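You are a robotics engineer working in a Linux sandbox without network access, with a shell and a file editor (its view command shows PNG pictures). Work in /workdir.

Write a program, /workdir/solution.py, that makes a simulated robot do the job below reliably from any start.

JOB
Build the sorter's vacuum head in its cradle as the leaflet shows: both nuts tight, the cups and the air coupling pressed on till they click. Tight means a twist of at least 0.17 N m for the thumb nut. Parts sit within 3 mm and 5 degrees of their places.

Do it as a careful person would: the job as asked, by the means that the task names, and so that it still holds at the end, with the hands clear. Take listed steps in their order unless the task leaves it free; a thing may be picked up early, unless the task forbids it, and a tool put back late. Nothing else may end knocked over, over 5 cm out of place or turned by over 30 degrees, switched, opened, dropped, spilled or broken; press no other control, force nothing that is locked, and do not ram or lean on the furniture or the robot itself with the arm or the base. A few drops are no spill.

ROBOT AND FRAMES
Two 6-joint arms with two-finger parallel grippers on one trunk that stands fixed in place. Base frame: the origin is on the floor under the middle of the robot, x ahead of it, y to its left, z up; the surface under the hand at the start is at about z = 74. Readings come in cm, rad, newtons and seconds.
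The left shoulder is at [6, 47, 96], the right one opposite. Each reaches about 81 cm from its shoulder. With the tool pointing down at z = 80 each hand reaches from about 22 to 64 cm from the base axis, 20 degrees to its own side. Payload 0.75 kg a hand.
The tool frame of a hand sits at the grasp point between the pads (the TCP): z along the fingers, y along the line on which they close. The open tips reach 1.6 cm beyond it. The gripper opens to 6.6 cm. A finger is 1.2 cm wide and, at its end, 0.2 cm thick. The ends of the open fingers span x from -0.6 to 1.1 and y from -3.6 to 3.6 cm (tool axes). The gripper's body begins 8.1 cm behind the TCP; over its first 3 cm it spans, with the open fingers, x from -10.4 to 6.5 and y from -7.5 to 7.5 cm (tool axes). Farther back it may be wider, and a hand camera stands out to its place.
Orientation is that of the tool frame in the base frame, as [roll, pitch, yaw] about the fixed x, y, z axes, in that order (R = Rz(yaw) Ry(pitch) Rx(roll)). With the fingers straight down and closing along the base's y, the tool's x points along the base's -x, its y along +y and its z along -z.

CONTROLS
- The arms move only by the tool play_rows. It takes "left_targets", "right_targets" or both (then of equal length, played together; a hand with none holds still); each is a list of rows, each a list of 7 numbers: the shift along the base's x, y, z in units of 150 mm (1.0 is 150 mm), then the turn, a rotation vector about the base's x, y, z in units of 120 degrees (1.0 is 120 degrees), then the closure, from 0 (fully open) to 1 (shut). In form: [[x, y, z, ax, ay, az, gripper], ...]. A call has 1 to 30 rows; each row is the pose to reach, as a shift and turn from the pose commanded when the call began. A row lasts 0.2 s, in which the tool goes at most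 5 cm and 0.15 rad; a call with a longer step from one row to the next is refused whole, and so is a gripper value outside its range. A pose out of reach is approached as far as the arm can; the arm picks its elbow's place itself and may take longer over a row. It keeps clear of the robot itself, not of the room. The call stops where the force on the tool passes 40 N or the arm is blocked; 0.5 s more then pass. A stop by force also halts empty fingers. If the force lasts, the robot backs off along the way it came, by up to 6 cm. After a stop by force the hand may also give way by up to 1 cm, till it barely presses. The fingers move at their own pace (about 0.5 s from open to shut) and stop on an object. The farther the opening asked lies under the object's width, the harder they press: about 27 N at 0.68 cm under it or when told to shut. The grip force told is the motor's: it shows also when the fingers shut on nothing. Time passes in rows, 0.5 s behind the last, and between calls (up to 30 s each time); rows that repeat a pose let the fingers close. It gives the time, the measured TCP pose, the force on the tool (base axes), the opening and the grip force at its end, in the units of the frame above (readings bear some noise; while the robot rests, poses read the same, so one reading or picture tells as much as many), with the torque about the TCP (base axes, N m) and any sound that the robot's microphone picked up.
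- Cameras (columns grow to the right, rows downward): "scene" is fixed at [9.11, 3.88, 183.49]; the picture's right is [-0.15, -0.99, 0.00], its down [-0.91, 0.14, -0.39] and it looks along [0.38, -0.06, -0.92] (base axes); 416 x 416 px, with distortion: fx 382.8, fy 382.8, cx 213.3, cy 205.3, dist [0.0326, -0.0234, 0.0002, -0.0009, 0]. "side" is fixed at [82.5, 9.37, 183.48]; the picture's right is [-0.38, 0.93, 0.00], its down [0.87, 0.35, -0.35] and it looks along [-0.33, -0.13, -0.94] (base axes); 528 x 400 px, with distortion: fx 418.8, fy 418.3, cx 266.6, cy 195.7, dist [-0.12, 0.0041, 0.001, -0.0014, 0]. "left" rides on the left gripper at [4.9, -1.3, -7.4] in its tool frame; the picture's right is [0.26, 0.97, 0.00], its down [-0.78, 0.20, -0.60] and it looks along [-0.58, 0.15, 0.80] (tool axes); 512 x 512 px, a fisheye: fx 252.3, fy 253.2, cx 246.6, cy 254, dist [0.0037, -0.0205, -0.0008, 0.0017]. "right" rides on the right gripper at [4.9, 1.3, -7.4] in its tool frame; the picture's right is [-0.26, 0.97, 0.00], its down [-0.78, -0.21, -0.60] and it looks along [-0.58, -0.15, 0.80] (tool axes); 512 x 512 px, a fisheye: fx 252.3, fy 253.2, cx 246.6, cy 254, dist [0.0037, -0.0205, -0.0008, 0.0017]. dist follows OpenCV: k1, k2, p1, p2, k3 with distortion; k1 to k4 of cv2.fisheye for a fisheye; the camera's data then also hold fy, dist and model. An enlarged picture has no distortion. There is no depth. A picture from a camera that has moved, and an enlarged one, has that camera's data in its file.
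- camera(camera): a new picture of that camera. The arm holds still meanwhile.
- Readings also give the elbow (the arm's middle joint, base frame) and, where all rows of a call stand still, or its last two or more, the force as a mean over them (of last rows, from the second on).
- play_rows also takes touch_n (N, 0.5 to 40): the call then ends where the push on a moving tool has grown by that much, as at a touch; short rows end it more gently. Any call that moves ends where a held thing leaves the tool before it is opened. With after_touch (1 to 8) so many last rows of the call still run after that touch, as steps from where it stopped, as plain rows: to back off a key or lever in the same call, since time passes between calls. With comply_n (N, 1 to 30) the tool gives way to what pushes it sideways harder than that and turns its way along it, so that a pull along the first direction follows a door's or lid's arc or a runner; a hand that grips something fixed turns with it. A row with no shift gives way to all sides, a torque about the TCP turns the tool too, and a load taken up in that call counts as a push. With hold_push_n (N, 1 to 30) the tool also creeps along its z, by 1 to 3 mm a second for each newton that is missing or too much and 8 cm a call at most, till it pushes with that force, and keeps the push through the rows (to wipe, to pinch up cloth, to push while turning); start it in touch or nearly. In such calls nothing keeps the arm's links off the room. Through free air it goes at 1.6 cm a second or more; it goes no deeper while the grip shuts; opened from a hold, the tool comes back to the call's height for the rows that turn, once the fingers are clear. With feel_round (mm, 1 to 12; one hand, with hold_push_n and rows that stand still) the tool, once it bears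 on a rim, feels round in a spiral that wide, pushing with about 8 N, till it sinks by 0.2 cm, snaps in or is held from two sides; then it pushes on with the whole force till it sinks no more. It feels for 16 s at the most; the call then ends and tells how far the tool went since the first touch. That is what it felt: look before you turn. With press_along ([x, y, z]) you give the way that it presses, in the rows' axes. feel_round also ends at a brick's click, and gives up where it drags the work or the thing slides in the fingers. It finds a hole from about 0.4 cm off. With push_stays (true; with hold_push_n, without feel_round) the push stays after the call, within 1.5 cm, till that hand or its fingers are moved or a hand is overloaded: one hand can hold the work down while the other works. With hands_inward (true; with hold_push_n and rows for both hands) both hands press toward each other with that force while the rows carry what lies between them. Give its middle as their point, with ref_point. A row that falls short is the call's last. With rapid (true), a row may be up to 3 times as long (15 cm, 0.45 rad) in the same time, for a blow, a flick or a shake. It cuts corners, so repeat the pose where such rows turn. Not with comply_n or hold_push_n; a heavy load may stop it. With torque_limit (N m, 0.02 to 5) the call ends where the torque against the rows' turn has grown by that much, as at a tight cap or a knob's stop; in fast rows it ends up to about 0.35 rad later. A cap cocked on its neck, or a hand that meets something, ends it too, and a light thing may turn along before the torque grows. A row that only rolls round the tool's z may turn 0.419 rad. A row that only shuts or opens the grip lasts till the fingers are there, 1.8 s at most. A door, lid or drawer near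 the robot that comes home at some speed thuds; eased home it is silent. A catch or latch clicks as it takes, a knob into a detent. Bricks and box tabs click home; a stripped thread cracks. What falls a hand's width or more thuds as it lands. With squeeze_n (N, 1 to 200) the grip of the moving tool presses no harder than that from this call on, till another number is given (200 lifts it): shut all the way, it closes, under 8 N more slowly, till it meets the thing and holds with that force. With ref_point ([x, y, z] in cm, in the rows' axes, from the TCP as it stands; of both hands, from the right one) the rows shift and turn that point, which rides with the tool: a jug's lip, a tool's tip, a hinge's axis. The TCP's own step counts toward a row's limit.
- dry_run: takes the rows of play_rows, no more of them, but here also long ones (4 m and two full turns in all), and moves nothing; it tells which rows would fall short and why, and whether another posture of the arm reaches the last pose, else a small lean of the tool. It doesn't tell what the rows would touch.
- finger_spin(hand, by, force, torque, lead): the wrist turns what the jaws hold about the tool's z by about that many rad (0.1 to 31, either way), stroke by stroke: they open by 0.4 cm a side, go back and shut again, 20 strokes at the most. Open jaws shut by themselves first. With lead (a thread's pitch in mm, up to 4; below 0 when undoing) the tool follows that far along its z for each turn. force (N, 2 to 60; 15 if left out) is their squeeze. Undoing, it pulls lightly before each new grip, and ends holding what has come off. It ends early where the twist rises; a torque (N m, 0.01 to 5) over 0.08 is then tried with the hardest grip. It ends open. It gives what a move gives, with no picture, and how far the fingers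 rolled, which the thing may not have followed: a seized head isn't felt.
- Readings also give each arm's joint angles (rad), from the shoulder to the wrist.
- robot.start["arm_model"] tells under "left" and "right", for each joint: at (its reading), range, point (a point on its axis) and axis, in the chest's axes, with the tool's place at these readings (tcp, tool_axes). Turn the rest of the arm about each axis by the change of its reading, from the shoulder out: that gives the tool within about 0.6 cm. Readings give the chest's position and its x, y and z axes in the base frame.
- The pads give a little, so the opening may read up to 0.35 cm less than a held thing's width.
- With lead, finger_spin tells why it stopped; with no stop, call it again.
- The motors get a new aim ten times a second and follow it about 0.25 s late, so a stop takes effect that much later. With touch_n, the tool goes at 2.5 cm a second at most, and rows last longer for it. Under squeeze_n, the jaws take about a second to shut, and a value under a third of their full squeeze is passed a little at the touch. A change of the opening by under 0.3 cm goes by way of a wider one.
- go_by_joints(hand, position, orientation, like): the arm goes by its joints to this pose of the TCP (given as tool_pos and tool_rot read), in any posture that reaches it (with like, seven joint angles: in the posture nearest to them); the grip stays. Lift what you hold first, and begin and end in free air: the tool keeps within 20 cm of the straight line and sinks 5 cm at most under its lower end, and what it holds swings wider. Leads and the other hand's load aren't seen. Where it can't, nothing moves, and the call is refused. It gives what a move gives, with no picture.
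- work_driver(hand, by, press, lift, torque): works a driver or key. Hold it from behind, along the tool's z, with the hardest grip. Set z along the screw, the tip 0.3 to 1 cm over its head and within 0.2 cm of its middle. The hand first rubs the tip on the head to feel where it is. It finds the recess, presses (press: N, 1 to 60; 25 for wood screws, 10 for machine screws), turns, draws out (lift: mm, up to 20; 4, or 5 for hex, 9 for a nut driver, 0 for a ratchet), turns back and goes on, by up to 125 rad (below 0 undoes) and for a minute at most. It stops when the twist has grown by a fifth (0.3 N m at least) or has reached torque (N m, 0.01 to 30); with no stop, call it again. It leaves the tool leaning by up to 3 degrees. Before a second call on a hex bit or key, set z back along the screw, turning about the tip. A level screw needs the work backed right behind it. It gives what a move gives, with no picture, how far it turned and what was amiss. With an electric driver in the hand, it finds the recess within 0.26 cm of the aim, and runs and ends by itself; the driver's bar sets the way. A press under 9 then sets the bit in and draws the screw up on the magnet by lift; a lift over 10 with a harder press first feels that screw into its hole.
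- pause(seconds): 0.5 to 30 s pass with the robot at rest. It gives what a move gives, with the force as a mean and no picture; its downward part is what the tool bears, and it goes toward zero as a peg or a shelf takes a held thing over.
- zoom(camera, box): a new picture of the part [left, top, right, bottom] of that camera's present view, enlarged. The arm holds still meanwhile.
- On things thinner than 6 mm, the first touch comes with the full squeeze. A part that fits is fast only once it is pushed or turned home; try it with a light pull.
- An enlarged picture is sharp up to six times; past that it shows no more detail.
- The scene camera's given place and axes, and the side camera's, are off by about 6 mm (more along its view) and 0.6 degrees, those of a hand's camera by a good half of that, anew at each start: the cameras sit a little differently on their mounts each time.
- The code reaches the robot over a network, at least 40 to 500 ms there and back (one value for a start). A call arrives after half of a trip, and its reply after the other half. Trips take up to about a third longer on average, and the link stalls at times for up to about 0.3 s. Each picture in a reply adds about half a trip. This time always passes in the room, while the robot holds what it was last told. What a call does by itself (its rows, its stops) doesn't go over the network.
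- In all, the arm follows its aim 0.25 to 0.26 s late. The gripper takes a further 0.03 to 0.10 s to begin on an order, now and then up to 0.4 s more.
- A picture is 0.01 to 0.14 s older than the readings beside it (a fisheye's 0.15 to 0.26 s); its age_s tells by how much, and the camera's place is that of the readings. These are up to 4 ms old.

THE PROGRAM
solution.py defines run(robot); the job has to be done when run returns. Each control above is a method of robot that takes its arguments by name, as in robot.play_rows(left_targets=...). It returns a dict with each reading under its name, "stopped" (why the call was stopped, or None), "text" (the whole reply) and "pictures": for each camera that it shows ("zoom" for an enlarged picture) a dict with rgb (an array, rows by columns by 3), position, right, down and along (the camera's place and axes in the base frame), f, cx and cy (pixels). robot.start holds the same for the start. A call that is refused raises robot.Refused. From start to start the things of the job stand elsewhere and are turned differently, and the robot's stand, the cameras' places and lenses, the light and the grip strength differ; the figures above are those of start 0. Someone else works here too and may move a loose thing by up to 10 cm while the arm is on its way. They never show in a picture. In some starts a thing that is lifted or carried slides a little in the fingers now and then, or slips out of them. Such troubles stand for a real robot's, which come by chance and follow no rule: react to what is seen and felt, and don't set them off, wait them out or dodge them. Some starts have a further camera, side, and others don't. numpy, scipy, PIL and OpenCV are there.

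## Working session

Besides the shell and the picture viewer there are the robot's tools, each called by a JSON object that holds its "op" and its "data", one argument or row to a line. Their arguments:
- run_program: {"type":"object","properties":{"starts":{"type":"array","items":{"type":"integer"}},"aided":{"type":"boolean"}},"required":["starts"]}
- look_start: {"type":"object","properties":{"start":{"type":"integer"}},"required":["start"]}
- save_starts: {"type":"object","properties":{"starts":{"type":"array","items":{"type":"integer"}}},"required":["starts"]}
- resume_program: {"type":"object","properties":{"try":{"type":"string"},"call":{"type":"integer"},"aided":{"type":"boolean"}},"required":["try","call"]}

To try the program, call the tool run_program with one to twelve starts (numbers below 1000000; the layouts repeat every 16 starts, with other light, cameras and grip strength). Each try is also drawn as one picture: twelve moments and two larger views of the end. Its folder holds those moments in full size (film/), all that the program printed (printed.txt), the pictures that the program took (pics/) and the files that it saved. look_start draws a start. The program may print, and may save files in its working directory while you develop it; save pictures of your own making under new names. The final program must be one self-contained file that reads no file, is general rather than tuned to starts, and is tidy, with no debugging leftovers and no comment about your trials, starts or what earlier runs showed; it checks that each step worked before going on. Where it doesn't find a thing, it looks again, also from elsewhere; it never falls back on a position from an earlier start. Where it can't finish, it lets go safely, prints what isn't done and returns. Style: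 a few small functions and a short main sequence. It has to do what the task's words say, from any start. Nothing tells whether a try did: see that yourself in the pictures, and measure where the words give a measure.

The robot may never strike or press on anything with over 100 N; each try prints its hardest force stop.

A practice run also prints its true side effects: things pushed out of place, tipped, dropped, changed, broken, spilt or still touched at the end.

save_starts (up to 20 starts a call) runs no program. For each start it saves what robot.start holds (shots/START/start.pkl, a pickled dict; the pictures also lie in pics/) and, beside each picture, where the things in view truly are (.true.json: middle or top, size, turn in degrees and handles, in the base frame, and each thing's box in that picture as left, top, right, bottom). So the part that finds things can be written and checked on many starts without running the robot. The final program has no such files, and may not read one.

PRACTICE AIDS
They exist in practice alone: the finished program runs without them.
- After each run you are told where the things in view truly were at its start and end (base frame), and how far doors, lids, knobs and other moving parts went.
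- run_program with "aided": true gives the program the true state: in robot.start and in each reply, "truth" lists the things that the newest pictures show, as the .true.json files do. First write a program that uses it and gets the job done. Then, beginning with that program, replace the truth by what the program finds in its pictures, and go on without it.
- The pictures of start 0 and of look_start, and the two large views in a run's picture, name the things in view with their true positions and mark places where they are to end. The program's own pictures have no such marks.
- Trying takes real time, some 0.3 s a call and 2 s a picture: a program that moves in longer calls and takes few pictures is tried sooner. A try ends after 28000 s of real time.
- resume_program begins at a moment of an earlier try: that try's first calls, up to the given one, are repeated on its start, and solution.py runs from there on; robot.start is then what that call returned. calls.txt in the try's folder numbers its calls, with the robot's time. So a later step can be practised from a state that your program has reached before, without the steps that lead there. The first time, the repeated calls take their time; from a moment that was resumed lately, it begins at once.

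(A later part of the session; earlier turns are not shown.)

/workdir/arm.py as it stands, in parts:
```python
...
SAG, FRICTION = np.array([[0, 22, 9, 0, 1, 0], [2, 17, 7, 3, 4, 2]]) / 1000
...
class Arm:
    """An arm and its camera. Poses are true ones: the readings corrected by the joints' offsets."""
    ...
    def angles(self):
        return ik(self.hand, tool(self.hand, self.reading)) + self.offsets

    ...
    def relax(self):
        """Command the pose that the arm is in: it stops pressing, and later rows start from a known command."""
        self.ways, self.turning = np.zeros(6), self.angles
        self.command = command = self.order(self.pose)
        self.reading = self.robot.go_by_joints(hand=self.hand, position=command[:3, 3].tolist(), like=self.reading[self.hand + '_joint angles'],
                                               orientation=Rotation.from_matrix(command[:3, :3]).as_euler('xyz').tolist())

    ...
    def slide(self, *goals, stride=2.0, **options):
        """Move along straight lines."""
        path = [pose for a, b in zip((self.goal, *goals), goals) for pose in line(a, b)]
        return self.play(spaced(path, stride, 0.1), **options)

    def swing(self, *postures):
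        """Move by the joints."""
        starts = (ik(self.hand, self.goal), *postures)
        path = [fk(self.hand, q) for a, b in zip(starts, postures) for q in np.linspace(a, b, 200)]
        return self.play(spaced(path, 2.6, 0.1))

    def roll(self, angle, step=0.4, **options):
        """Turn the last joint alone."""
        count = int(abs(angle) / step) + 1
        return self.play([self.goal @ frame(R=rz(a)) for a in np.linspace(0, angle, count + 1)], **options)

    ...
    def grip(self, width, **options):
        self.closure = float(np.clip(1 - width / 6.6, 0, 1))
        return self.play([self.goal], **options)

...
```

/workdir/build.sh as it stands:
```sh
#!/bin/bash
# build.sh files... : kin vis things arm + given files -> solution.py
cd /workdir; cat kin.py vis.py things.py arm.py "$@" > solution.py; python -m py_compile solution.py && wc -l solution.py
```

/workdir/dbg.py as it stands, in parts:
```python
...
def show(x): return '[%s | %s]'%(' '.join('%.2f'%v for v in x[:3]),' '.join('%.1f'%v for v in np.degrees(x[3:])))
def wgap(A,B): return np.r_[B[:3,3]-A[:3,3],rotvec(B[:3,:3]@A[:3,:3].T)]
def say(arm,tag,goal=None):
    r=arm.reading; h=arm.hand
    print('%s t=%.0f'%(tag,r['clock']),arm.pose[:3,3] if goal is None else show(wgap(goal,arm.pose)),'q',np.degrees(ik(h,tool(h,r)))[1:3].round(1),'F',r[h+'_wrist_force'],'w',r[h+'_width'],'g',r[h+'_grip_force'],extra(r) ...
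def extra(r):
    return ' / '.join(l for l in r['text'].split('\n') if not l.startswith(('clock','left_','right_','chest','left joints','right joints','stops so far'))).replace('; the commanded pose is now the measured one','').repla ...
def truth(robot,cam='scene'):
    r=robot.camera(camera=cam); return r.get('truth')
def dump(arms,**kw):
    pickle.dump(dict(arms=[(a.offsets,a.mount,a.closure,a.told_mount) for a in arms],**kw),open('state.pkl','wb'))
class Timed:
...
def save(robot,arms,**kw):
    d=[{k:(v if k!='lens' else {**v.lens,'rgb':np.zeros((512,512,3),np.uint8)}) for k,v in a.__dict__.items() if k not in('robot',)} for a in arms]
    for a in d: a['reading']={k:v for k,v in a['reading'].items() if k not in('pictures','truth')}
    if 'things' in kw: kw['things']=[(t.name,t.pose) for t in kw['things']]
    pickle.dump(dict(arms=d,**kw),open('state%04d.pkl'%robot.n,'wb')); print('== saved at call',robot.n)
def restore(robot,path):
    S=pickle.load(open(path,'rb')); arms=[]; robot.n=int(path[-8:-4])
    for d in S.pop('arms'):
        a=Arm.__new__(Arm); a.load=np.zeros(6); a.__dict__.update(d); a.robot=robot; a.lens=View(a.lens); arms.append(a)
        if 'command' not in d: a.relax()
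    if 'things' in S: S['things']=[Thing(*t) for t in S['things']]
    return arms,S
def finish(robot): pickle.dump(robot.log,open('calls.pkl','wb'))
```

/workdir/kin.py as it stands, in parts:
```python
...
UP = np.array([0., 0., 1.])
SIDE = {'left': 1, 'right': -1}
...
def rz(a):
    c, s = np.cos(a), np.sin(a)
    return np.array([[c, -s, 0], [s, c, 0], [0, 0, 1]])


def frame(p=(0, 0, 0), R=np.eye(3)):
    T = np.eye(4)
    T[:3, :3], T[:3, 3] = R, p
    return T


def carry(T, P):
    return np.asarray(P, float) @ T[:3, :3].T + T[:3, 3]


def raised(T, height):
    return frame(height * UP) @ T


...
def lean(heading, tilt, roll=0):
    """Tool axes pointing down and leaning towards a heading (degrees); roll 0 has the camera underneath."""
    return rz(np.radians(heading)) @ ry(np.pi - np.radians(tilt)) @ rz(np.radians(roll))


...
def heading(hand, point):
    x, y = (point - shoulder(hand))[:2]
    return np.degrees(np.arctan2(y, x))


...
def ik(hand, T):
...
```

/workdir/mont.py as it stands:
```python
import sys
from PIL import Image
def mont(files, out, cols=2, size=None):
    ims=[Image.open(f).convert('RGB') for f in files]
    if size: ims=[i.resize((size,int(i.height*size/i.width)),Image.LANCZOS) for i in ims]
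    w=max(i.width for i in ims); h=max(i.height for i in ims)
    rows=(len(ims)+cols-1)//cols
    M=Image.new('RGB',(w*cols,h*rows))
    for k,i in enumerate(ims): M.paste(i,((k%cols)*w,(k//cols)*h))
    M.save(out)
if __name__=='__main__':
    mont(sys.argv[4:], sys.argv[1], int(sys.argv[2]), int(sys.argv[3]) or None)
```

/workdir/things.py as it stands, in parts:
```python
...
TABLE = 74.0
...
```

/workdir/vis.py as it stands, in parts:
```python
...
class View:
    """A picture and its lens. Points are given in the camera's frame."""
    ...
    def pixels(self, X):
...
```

```bash
cd /workdir; grep -v "^back\|^    twist\|^hard" runs/019_start0/printed.txt | sed 's/; the commanded pose is now the measured one//' | cut -c1-170 | tail -62 | head -50
```

```text
shut t=511 [-0.12 0.05 -0.61 | 0.5 0.5 0.1] q [61.6 38.3] F [1.4, -0.3, 3.0] w 2.66 g 10.1 
turned t=514 [-1.14 -1.55 -0.74 | 18.8 -14.2 -153.9] q [61.7 38.5] F [0.9, -1.2, 0.4] w 1.08 g 1.0 
  twist -0.024 roll -1.39 stopped in row 5 (left hand): the torque grew by the amount asked [([57.1, 11.8, 79.9], 0, 160.0)]
centred t=519 [0.12 -0.01 -0.24 | 0.2 -0.1 -0.2] q [61.4 38.1] F [1.8, -1.9, 1.9] w 3.42 g 0.1 
centred t=534 [-0.15 0.29 -0.54 | 0.5 0.5 -0.0] q [61.  39.5] F [-11.2, 7.6, 0.5] w 3.38 g 0.1 
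shut t=539 [-0.13 0.31 -0.49 | 0.5 0.5 0.3] q [60.9 39.4] F [-8.0, 4.8, 1.4] w 2.53 g 9.7 
turned t=542 [-0.13 -0.26 -0.43 | 19.2 -13.3 -146.4] q [61.  39.2] F [-9.5, 6.2, -2.9] w 2.08 g 9.7 
  twist 0.028 roll -1.50 stopped in row 5 (left hand): the torque grew by the amount asked [([56.8, 11.8, 79.9], 2, 75.0)]
centred t=547 [0.06 0.08 -0.17 | 0.1 0.1 -0.1] q [61.1 38.6] F [2.1, 0.4, 1.6] w 3.39 g 0.0 
centred t=563 [-0.01 0.07 -0.15 | -0.1 0.0 0.4] q [60.8 39.2] F [2.0, -1.3, 2.3] w 3.44 g 0.0 
shut t=568 [-0.11 0.11 -0.68 | 0.1 0.2 0.2] q [61.  39.8] F [3.6, -1.9, 4.0] w 2.68 g 10.3 
turned t=571 [-1.28 -1.42 -0.74 | 19.4 -14.5 -159.7] q [61.3 39.2] F [-1.7, -1.1, 4.7] w 0.66 g 9.2 
  twist 0.086 roll -1.29 stopped in row 6 (left hand): the torque grew by the amount asked [([57.1, 11.8, 79.8], 0, -36.0)]
centred t=577 [-0.06 0.05 -0.28 | 0.3 0.0 0.0] q [61. 39.] F [2.7, -1.7, 1.8] w 3.4 g 0.1 
centred t=592 [0.10 0.09 -0.22 | 0.2 0.0 0.1] q [61.3 38.2] F [-0.3, 0.3, 2.4] w 3.38 g 0.1 
shut t=593 [0.12 0.14 -0.48 | 0.1 0.1 0.3] q [61.4 38.5] F [-10.3, 5.6, 1.2] w 2.25 g 10.0 
turned t=596 [-0.01 -0.26 -0.48 | 19.9 -14.2 -150.0] q [61.  39.5] F [-10.6, 6.5, -2.9] w 2.16 g 9.7 
  twist 0.038 roll -1.43 stopped in row 5 (left hand): the torque grew by the amount asked [([57.0, 11.8, 79.8], 0, -108.0)]
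centred t=601 [0.00 0.05 -0.25 | 0.2 0.0 0.1] q [61.1 38.8] F [1.4, -1.0, 2.0] w 3.34 g 0.0 
centred t=616 [-0.08 0.10 -0.33 | 0.3 0.3 0.0] q [61.2 38.7] F [-1.1, 0.5, 2.2] w 3.42 g 0.0 
shut t=618 [0.10 0.14 -0.51 | -0.0 -0.1 0.1] q [61.1 39.3] F [-0.9, 0.4, 3.7] w 2.31 g 10.8 
turned t=621 [-0.08 -0.26 -0.45 | 19.9 -14.4 -154.3] q [61.2 38.9] F [-12.1, 7.8, -2.6] w 2.16 g 10.5 
  twist 0.080 roll -1.36 stopped in row 5 (left hand): the torque grew by the amount asked [([56.9, 11.8, 79.8], 0, -158.0)]
centred t=626 [0.04 -0.07 -0.15 | 0.2 -0.1 -0.1] q [61.2 38.3] F [2.1, -1.4, 3.4] w 3.36 g 0.0 
centred t=640 [0.08 -0.03 -0.18 | 0.1 0.0 0.1] q [61.4 38. ] F [0.5, -0.1, 2.7] w 3.36 g 0.1 
shut t=642 [0.10 0.01 -0.48 | 0.2 0.1 0.3] q [61.8 37.7] F [1.8, -1.7, 0.7] w 2.31 g 10.5 
turned t=645 [-0.34 -0.58 -0.46 | 20.5 -14.5 -157.7] q [61.2 39. ] F [0.7, -1.6, -0.7] w 2.17 g 11.0 
  twist 0.051 roll -1.31 stopped in row 6 (left hand): the torque grew by the amount asked [([57.0, 11.8, 79.8], 0, 163.0)]
centred t=650 [0.00 0.15 -0.25 | 0.1 0.3 -0.2] q [61.1 38.7] F [-4.2, 3.5, 1.7] w 3.38 g 0.0 
centred t=665 [0.02 0.07 -0.03 | -0.0 -0.1 0.3] q [60.6 39.3] F [1.6, -1.0, 2.3] w 3.44 g 0.0 
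shut t=667 [0.09 0.26 -0.36 | 0.0 0.0 0.4] q [60.8 39.5] F [7.0, -5.2, 7.3] w 2.37 g 10.2 
turned t=670 [0.05 -0.15 -0.45 | -23.1 16.3 174.1] q [61.  39.3] F [-10.4, 6.3, -3.4] w 2.16 g 10.0 
  twist 0.017 roll -0.88 stopped in row 7 (left hand): the torque grew by the amount asked [([56.9, 11.7, 79.8], 0, 83.0)]
centred t=675 [-0.19 0.02 -0.20 | 0.1 0.2 -0.3] q [60.6 39.7] F [-1.0, 1.5, 1.9] w 3.36 g 0.1 
centred t=690 [0.06 -0.00 -0.11 | -0.1 -0.0 0.1] q [61.  38.6] F [1.7, -0.7, 2.8] w 3.44 g 0.1 
shut t=691 [0.08 0.06 -0.50 | 0.1 -0.1 0.2] q [61.3 38.8] F [-0.6, -0.4, 2.3] w 2.16 g 10.5 
turned t=694 [0.13 -0.10 -0.43 | 20.7 -14.8 -154.7] q [60.8 39.7] F [-9.3, 6.3, -3.0] w 2.17 g 10.6 
  twist 0.011 roll -1.34 stopped in row 5 (left hand): the torque grew by the amount asked [([56.9, 11.8, 79.8], 0, 21.0)]
centred t=700 [0.09 -0.07 -0.16 | -0.1 -0.1 0.1] q [61.3 38.2] F [1.6, 0.2, 2.1] w 3.38 g 0.1 
centred t=715 [-0.06 0.09 -0.30 | 0.0 -0.1 0.2] q [60.5 39.9] F [2.1, -1.0, 2.2] w 3.44 g 0.0 
shut t=717 [0.07 0.18 -0.38 | -0.1 -0.1 0.2] q [60.7 39.8] F [5.1, -2.9, 4.2] w 2.34 g 10.4 
turned t=719 [0.07 -0.13 -0.39 | 21.0 -15.1 -158.6] q [60.8 39.7] F [2.6, -1.4, -2.7] w 2.34 g 10.7 
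  twist 0.044 roll -1.28 stopped in row 6 (left hand): the torque grew by the amount asked [([57.0, 11.8, 79.7], 0, -42.0)]
centred t=725 [-0.16 0.16 -0.25 | 0.2 -0.1 -0.3] q [60.1 40.6] F [-3.4, 2.5, 1.5] w 3.44 g 0.1 
centred t=751 [0.05 0.10 -0.05 | 0.2 -0.1 -0.1] q [60.8 38.9] F [1.0, -0.2, 2.0] w 3.4 g 0.0 
shut t=752 [0.04 0.21 -0.43 | 0.3 0.3 0.0] q [61.4 38.4] F [-0.7, 1.1, 2.1] w 2.35 g 10.6 
turned t=756 [0.06 -0.23 -0.45 | 22.4 -15.4 -167.1] q [61.2 39. ] F [-9.7, 6.7, -3.0] w 2.17 g 10.2 
  twist 0.046 roll -1.13 stopped in row 6 (left hand): the torque grew by the amount asked [([57.0, 11.7, 79.7], 0, -127.0)]
centred t=761 [-0.03 -0.18 -0.00 | 0.0 0.0 -0.2] q [61.2 38.1] F [0.8, -1.6, 1.5] w 3.38 g 0.1 
centred t=776 [0.07 -0.01 -0.20 | 0.1 0.1 0.2] q [61.5 37.9] F [2.3, -0.8, 2.4] w 3.4 g 0.1 
```

```bash
cd /workdir && cat > x7.py <<'E'
def nuts(robot): return [(t['centre'],t['tilt'],t['yaw']) for t in truth(robot,'side') if 'nut' in t['name'] and abs(t['centre'][0]-57)<3]
def run(robot):
    robot=Timed(robot)
    arms,S=restore(robot,'/workdir/runs/013_start0/state0243.pkl'); left,right=arms; things=S['things']; block=things[1]; part=things[12]
    try:
      at=part.at+1.6*UP
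      def pose(r): return frame(at,lean(heading('left',at),8,0)@rz(r))@frame((0,0,-0.9))
      def centre(r):
        left.grip(3.5); left.slide(raised(pose(ik('left',left.goal)[5]),1)); left.roll(r-ik('left',left.goal)[5]); left.slide(pose(r)); say(left,'centred',left.goal)
      centre(-1.3)
      for i in range(26):
        left.grip(0,squeeze_n=10); w=left.width
        r=left.roll(2.6,0.2,bear=0.5*(i<3),torque_limit=0.22); say(left,'turned w0=%.2f twist %.3f roll %.2f'%(w,left.twist,left.angles[5]),pose(left.angles[5])@frame(R=rz(-left.angles[5]+ik('left',left.goal)[5])))
        if i%3==2: print(nuts(robot))
        if r['stopped'] or left.twist>.17:
            centre(-0.4); left.grip(0,squeeze_n=200); say(left,'hard',left.goal)
            for k in range(14):
                r=left.roll(0.06); print('    twist %.3f roll %.2f'%(left.twist,left.angles[5]),show(wgap(left.goal,left.pose)),extra(r),nuts(robot) if left.twist>.15 else '')
                if left.twist>.62 or r['stopped']: break
                if k==5 and left.twist<.18: break
            if left.twist>.3: break
            centre(-1.3)
        else:
            left.grip(3.5); left.roll(-2.6)
      left.relax(); left.grip(3.4); left.slide(raised(left.goal,4)); print(nuts(robot))
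      save(robot,arms,things=things)
    finally: finish(robot)
E
./build.sh dbg.py job0.py x7.py
```

```text
751 solution.py
```

{"op": "resume_program", "data": {
  "try": "runs/013_start0",
  "call": 243,
  "aided": true
}}

```text
start 0: the program ran to its end; ended at 783 s after 222 calls; force stops 0; side effects: none; picture: runs/020_start0/film.png
truly, at the start (base frame, cm): manifold block middle [41.1, 28.8, 76.4], turned -159.0 degrees; brass stem middle [63.0, -23.0, 77.3], turned -90.0 degrees; brass stem middle [63.0, -27.5, 77.3], turned -90.0 degrees; brass stem middle [63.0, -32.0, 77.3], turned -90.0 degrees; brass stem middle [63.0, -36.5, 77.3], turned -90.0 degrees; keeper plate middle [63.0, 33.0, 75.8], turned -90.0 degrees; suction cup middle [48.9, -31.8, 75.3], turned -180.0 degrees; suction cup middle [42.6, -8.8, 75.3], turned -57.0 degrees; suction cup middle [68.4, -46.1, 75.3], turned 12.0 degrees; suction cup middle [57.4, -23.7, 75.3], turned 107.0 degrees; thumb nut middle [72.1, -34.2, 75.1], turned 6.0 degrees; thumb nut middle [50.8, 10.0, 75.1], turned 170.0 degrees; air coupling middle [43.0, -30.0, 76.1], turned 42.0 degrees
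truly, at the end (base frame, cm): manifold block middle [59.0, -0.1, 77.6], turned -90.0 degrees; brass stem middle [57.0, 2.2, 78.9], turned -34.0 degrees; brass stem middle [57.0, -7.0, 78.9], turned -57.0 degrees; brass stem middle [57.0, 6.8, 78.9], turned -34.0 degrees; brass stem middle [57.0, -2.4, 78.9], turned -78.0 degrees; keeper plate middle [57.0, 0.0, 78.0], turned -91.0 degrees; suction cup middle [48.9, -31.8, 75.3], turned -180.0 degrees; suction cup middle [42.6, -8.8, 75.3], turned -57.0 degrees; suction cup middle [68.4, -46.1, 75.3], turned 12.0 degrees; suction cup middle [57.4, -23.7, 75.3], turned 107.0 degrees; thumb nut middle [72.1, -34.2, 75.1], turned 6.0 degrees; thumb nut middle [57.1, 11.7, 79.4], turned 96.0 degrees; air coupling middle [61.4, -0.1, 78.8], turned 97.0 degrees; leaflet middle [84.3, 0.7, 87.3], turned -81.0 degrees
0.05 [-0.09 -0.04 -0.60 | 0.1 0.2 0.4]  
centred t=687 [-0.03 -0.08 -0.20 | -0.0 -0.1 0.2] q [62.2 35.9] F [2.5, -1.3, 1.6] w 3.52 g 0.1 
turned w0=2.46 twist 0.016 roll 1.30 t=693 [-0.01 0.11 -0.71 | 0.2 0.3 0.0] q [62.8 35.6] F [5.6, -2.9, -0.4] w 2.42 g 8.2 
turned w0=2.44 twist 0.072 roll 1.30 t=702 [-0.04 0.08 -0.75 | 0.2 0.3 0.3] q [62.7 35.8] F [3.3, -2.5, 0.6] w 2.29 g 7.8 
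[([56.8, 11.8, 79.5], 2, 143.0)]
turned w0=3.38 twist 0.056 roll 1.30 t=716 [-0.07 0.17 -0.72 | 0.2 0.4 0.3] q [62.5 36.1] F [-6.2, 4.2, -1.2] w 2.29 g 7.8 
turned w0=2.38 twist 0.092 roll 1.29 t=725 [-0.00 0.11 -0.75 | 0.1 0.3 0.5] q [62.7 35.7] F [7.4, -4.4, 1.2] w 2.29 g 8.4 
turned w0=3.44 twist 0.070 roll 1.30 t=739 [0.09 0.50 -0.73 | 0.2 0.4 0.7] q [62.3 36.5] F [2.6, -0.3, 1.8] w 2.29 g 7.8 
[([56.8, 11.8, 79.4], 2, 120.0)]
turned w0=3.55 twist 0.032 roll 0.89 t=754 [0.14 0.64 -0.71 | 0.7 0.9 0.7] q [63.2 34.6] F [-6.5, 4.1, -2.6] w 2.19 g 8.8 
centred t=759 [-0.21 -0.07 -0.11 | -0.0 -0.1 0.2] q [61.5 37.1] F [1.3, 0.1, 2.1] w 3.49 g 0.1 
hard t=760 [-0.22 -0.09 -0.13 | -0.0 -0.1 0.2] q [61.5 37. ] F [0.3, 0.0, 4.0] w 2.29 g 27.2 
    twist 0.427 roll -0.38 [-0.22 -0.09 -0.13 | -0.2 0.2 2.0]  [([57.0, 11.7, 79.4], 0, 109.0)]
    twist 0.411 roll -0.32 [-0.16 -0.08 -0.14 | -0.1 0.5 2.0]  [([57.0, 11.7, 79.4], 0, 107.0)]
    twist 0.468 roll -0.26 [-0.14 -0.06 -0.19 | -0.1 0.4 2.3]  [([57.1, 11.7, 79.4], 0, 104.0)]
    twist 0.489 roll -0.21 [-0.16 -0.04 -0.21 | -0.1 0.4 2.4]  [([57.1, 11.7, 79.4], 0, 103.0)]
    twist 0.375 roll -0.13 [-0.20 0.01 -0.22 | 0.1 0.5 1.8]  [([57.1, 11.7, 79.4], 0, 103.0)]
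    twist 0.238 roll -0.06 [-0.24 0.11 -0.24 | 0.2 0.7 1.2]  [([57.1, 11.7, 79.4], 0, 102.0)]
    twist 0.181 roll 0.00 [-0.27 0.19 -0.24 | 0.4 0.7 0.8]  [([57.1, 11.7, 79.4], 0, 102.0)]
    twist 0.236 roll 0.06 [-0.30 0.25 -0.24 | 0.4 0.9 1.2]  [([57.1, 11.7, 79.4], 0, 102.0)]
    twist 0.355 roll 0.11 [-0.29 0.31 -0.27 | 0.5 1.1 1.9]  [([57.1, 11.7, 79.4], 0, 102.0)]
    twist 0.394 roll 0.16 [-0.29 0.37 -0.28 | 0.2 1.0 2.2]  [([57.1, 11.7, 79.4], 0, 101.0)]
    twist 0.485 roll 0.22 [-0.31 0.42 -0.28 | 0.2 1.3 2.8]  [([57.1, 11.7, 79.4], 0, 101.0)]
    twist 0.581 roll 0.27 [-0.31 0.49 -0.31 | 0.4 1.4 3.3]  [([57.1, 11.7, 79.4], 0, 100.0)]
    twist 0.537 roll 0.33 [-0.29 0.55 -0.29 | 0.3 1.3 3.1]  [([57.1, 11.7, 79.4], 0, 98.0)]
    twist 0.357 roll 0.41 [-0.29 0.63 -0.30 | 0.5 1.2 2.2]  [([57.1, 11.7, 79.4], 0, 96.0)]
[([57.1, 11.7, 79.4], 0, 96.0)]
== saved at call 465
```

```bash
cd /workdir; sed 's/; the commanded pose is now the measured one//' runs/020_start0/printed.txt | cut -c1-190 | head -30
```

```text
centred t=450 [-0.04 0.04 -0.24 | 0.1 -0.1 -0.2] q [62.  36.3] F [-3.1, 2.2, 2.9] w 3.52 g 0.0 
turned w0=2.29 twist 0.048 roll -1.00 t=455 [-0.21 -0.15 -0.77 | -0.1 0.3 0.1] q [62.5 36.2] F [-8.4, 4.9, -3.8] w 2.16 g 7.8 
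centred t=460 [-0.05 -0.02 -0.18 | 0.1 0.1 -0.2] q [62.3 35.5] F [1.1, -1.5, 2.6] w 3.46 g 0.0 
hard t=461 [-0.07 0.03 -0.50 | 0.1 -0.0 -0.2] q [62.2 36.4] F [8.9, -5.7, 6.9] w 2.21 g 27.4 
    twist 0.130 roll -0.35 [-0.08 0.03 -0.49 | 0.1 0.2 0.5]  
    twist 0.127 roll -0.29 [-0.09 0.03 -0.49 | 0.2 0.4 0.6]  
    twist 0.160 roll -0.23 [-0.08 0.04 -0.51 | 0.2 0.4 0.7]  [([56.9, 11.8, 80.0], 0, 90.0)]
    twist 0.142 roll -0.17 [-0.08 0.05 -0.52 | 0.2 0.5 0.7]  
    twist 0.133 roll -0.11 [-0.07 0.06 -0.53 | 0.1 0.4 0.7]  
    twist 0.105 roll -0.05 [-0.06 0.07 -0.53 | 0.2 0.4 0.5]  
centred t=473 [-0.11 0.06 0.03 | -0.0 0.2 0.1] q [61.7 36.3] F [1.3, 0.4, 2.0] w 3.49 g 0.1 
turned w0=2.19 twist 0.210 roll 1.28 t=480 [0.10 0.18 -0.79 | -0.2 0.0 1.2] q [62.4 36.6] F [10.5, -6.2, 6.2] w 2.07 g 8.3 
centred t=486 [-0.14 0.17 -0.43 | 0.4 0.6 0.3] q [62.5 35.5] F [-7.7, 4.8, 1.5] w 3.46 g 0.1 
hard t=487 [-0.09 -0.02 -0.44 | 0.1 0.2 0.2] q [62.4 35.7] F [7.5, -5.1, 6.6] w 2.26 g 26.9 
    twist 0.073 roll -0.35 [-0.09 -0.01 -0.45 | 0.1 0.1 0.2]  
    twist 0.044 roll -0.28 [-0.10 0.01 -0.45 | 0.2 0.3 0.1]  
    twist 0.123 roll -0.23 [-0.10 0.01 -0.45 | 0.2 0.3 0.5]  
    twist 0.125 roll -0.17 [-0.08 0.02 -0.47 | 0.1 0.2 0.5]  
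    twist 0.094 roll -0.11 [-0.08 0.03 -0.48 | 0.1 0.1 0.4]  
    twist 0.031 roll -0.04 [-0.10 0.05 -0.48 | 0.1 0.4 0.1]  
centred t=499 [-0.01 0.03 -0.50 | 0.4 0.5 -0.0] q [63.3 34.2] F [-11.3, 7.4, 1.2] w 3.52 g 0.1 
turned w0=2.34 twist 0.040 roll -0.67 t=503 [-0.05 -0.07 -0.70 | -0.1 0.5 0.3] q [63.  35.1] F [-13.7, 7.4, -2.3] w 2.25 g 9.1 
[([57.0, 11.8, 80.0], 0, -133.0)]
centred t=508 [0.13 0.01 -0.23 | 0.1 -0.0 -0.1] q [62.8 34.6] F [1.7, -1.2, 2.8] w 3.55 g 0.1 
hard t=509 [0.13 0.02 -0.32 | 0.3 0.1 -0.2] q [63.1 34.2] F [-10.1, 6.5, 2.5] w 2.29 g 27.2 
    twist 0.114 roll -0.35 [0.13 0.02 -0.35 | 0.2 0.0 0.5]  
    twist 0.076 roll -0.29 [0.12 0.03 -0.36 | 0.2 0.1 0.3]  
    twist 0.080 roll -0.23 [0.11 0.04 -0.37 | 0.2 0.1 0.4]  
    twist 0.053 roll -0.16 [0.10 0.04 -0.39 | 0.2 0.0 0.2]  
    twist 0.082 roll -0.11 [0.08 0.04 -0.39 | 0.2 0.1 0.3]  
```

```bash
cd /workdir
python mont.py pics/a.png 4 400 $(for s in $(seq 0 15); do ls shots/$s/pics/*scene.png; done)
```

```text
(no output)
```

View /workdir/pics/a.png

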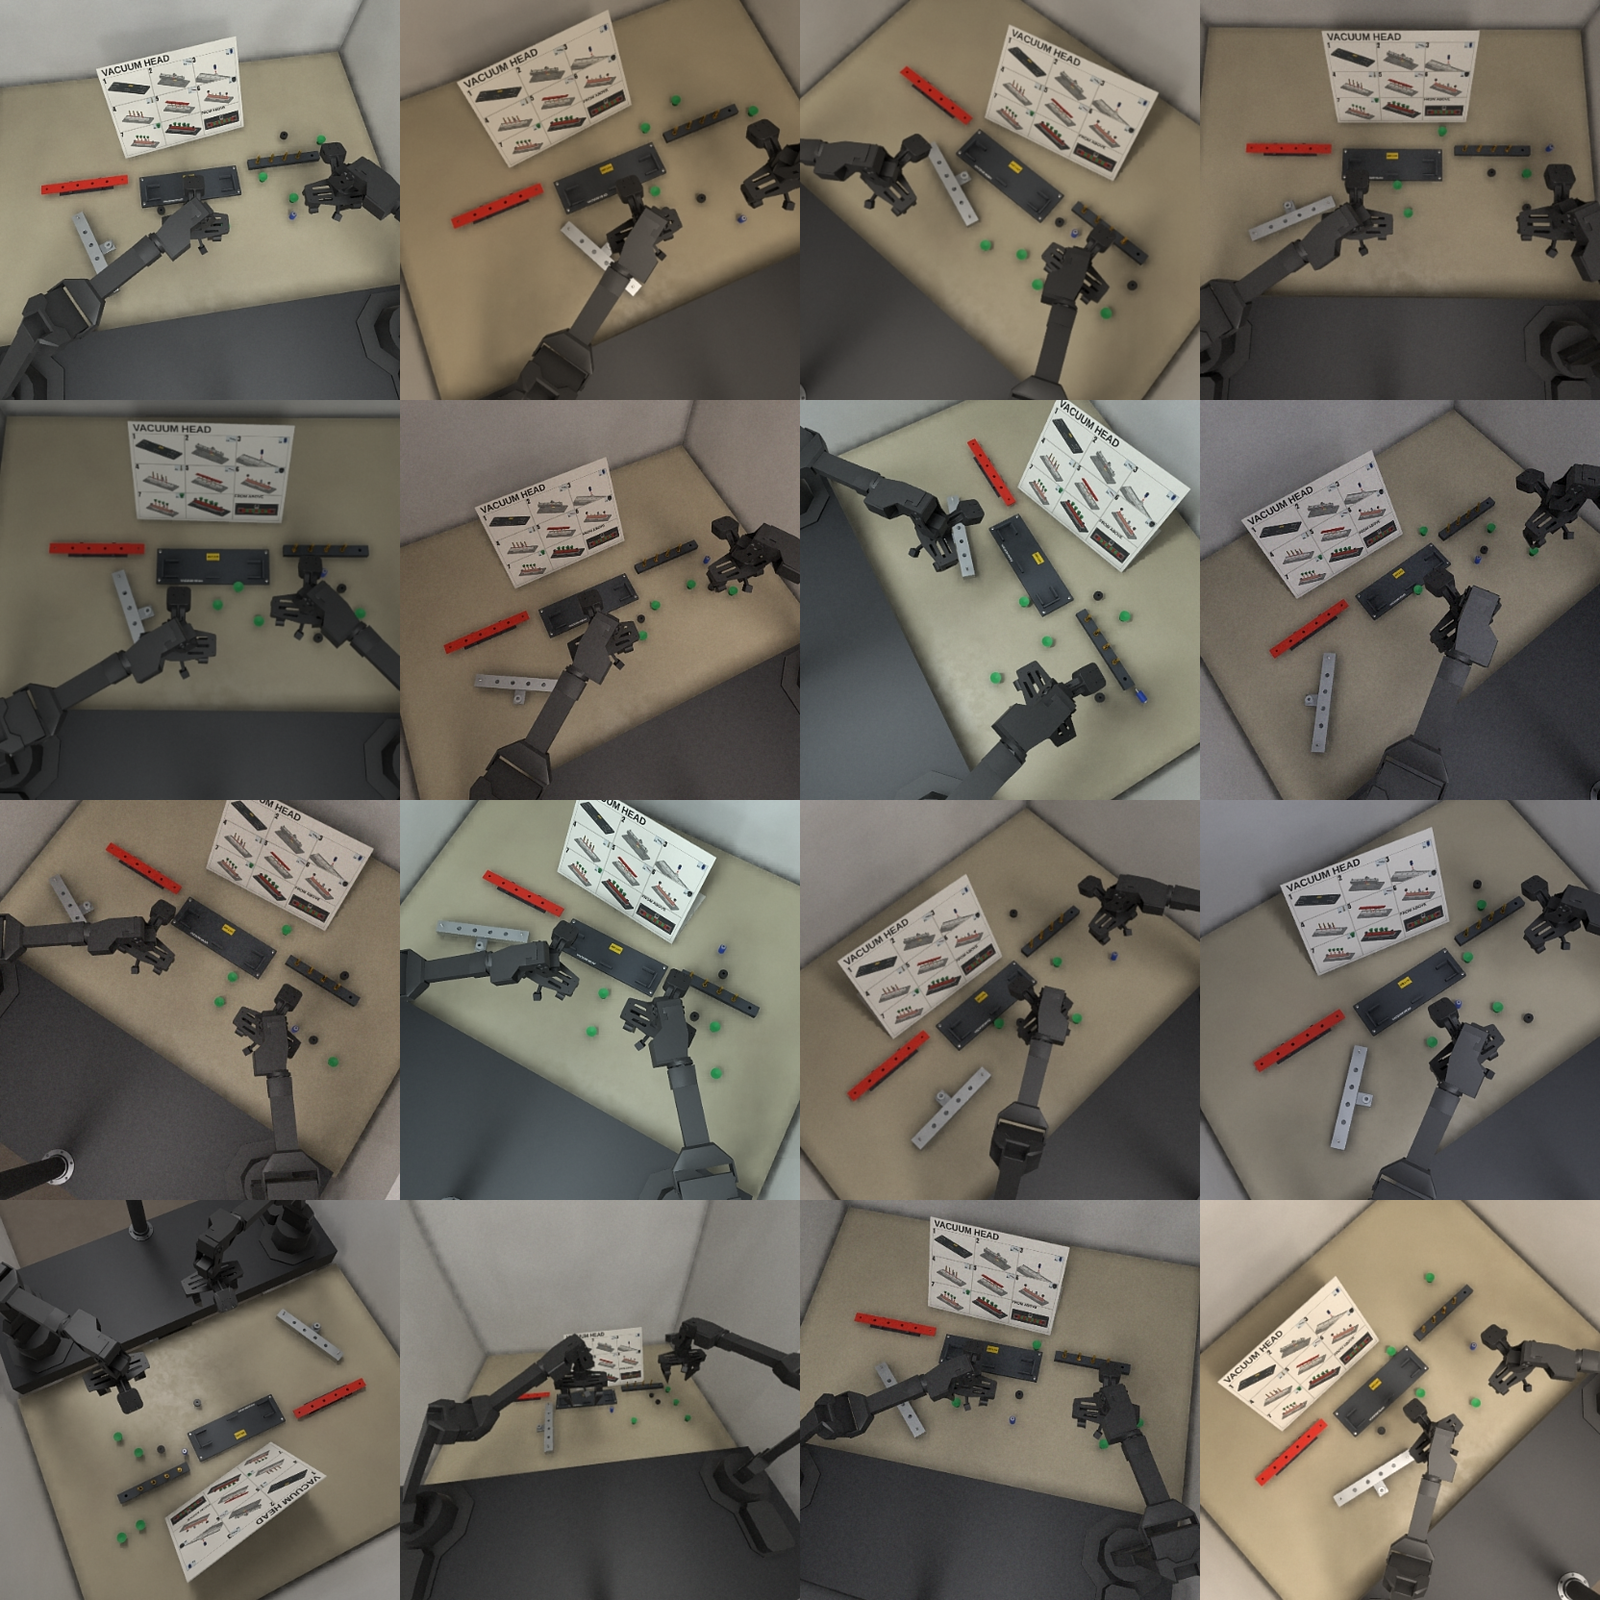

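```bash
cd /workdir && cat > x9.py <<'E'
def enlarge(robot, camera, lens, pose, points, margin):
    uv = lens.pixels(carry(inv(pose), points))
    half = np.clip(np.ptp(uv, axis=0).max() / 2 + margin, 36, 170)
    middle = np.clip((uv.min(axis=0) + uv.max(axis=0)) / 2, half, lens.size - half)
    return robot.zoom(camera=camera, box=[int(v) for v in (*middle - half, *middle + half)])
def run(robot):
    robot=Timed(robot)
    arms=[Arm(robot,h) for h in SIDE]
    for arm in arms:
        arm.swing(np.r_[arm.angles[0], 0.1, 1.5, arm.angles[3:]], np.array([0.45 * SIDE[arm.hand], -0.7, 2.15, 0, 1.6, 0])); say(arm,'parked',arm.goal); print(arm.pose[:3,3])
    out={}; tr=[]
    for cam in ('scene','side'):
        if cam not in robot.start['pictures']: continue
        lens=View(robot.start['pictures'][cam]); out[cam]=[]
        r=robot.camera(camera=cam); out[cam+'_full']=r['pictures'][cam]; tr+=r.get('truth',[])
        for x,y in itertools.product((26,56),(-60,-20,20)):
            r=enlarge(robot,cam,lens,lens.pose,[(x+a,y+b,TABLE) for a in (0,30) for b in (0,40)],4)
            out[cam].append(r['pictures']['zoom'])
    out['truth']=tr
    pickle.dump(out,open('views.pkl','wb'))
E
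./build.sh dbg.py x9.py
```

```text
683 solution.py
```

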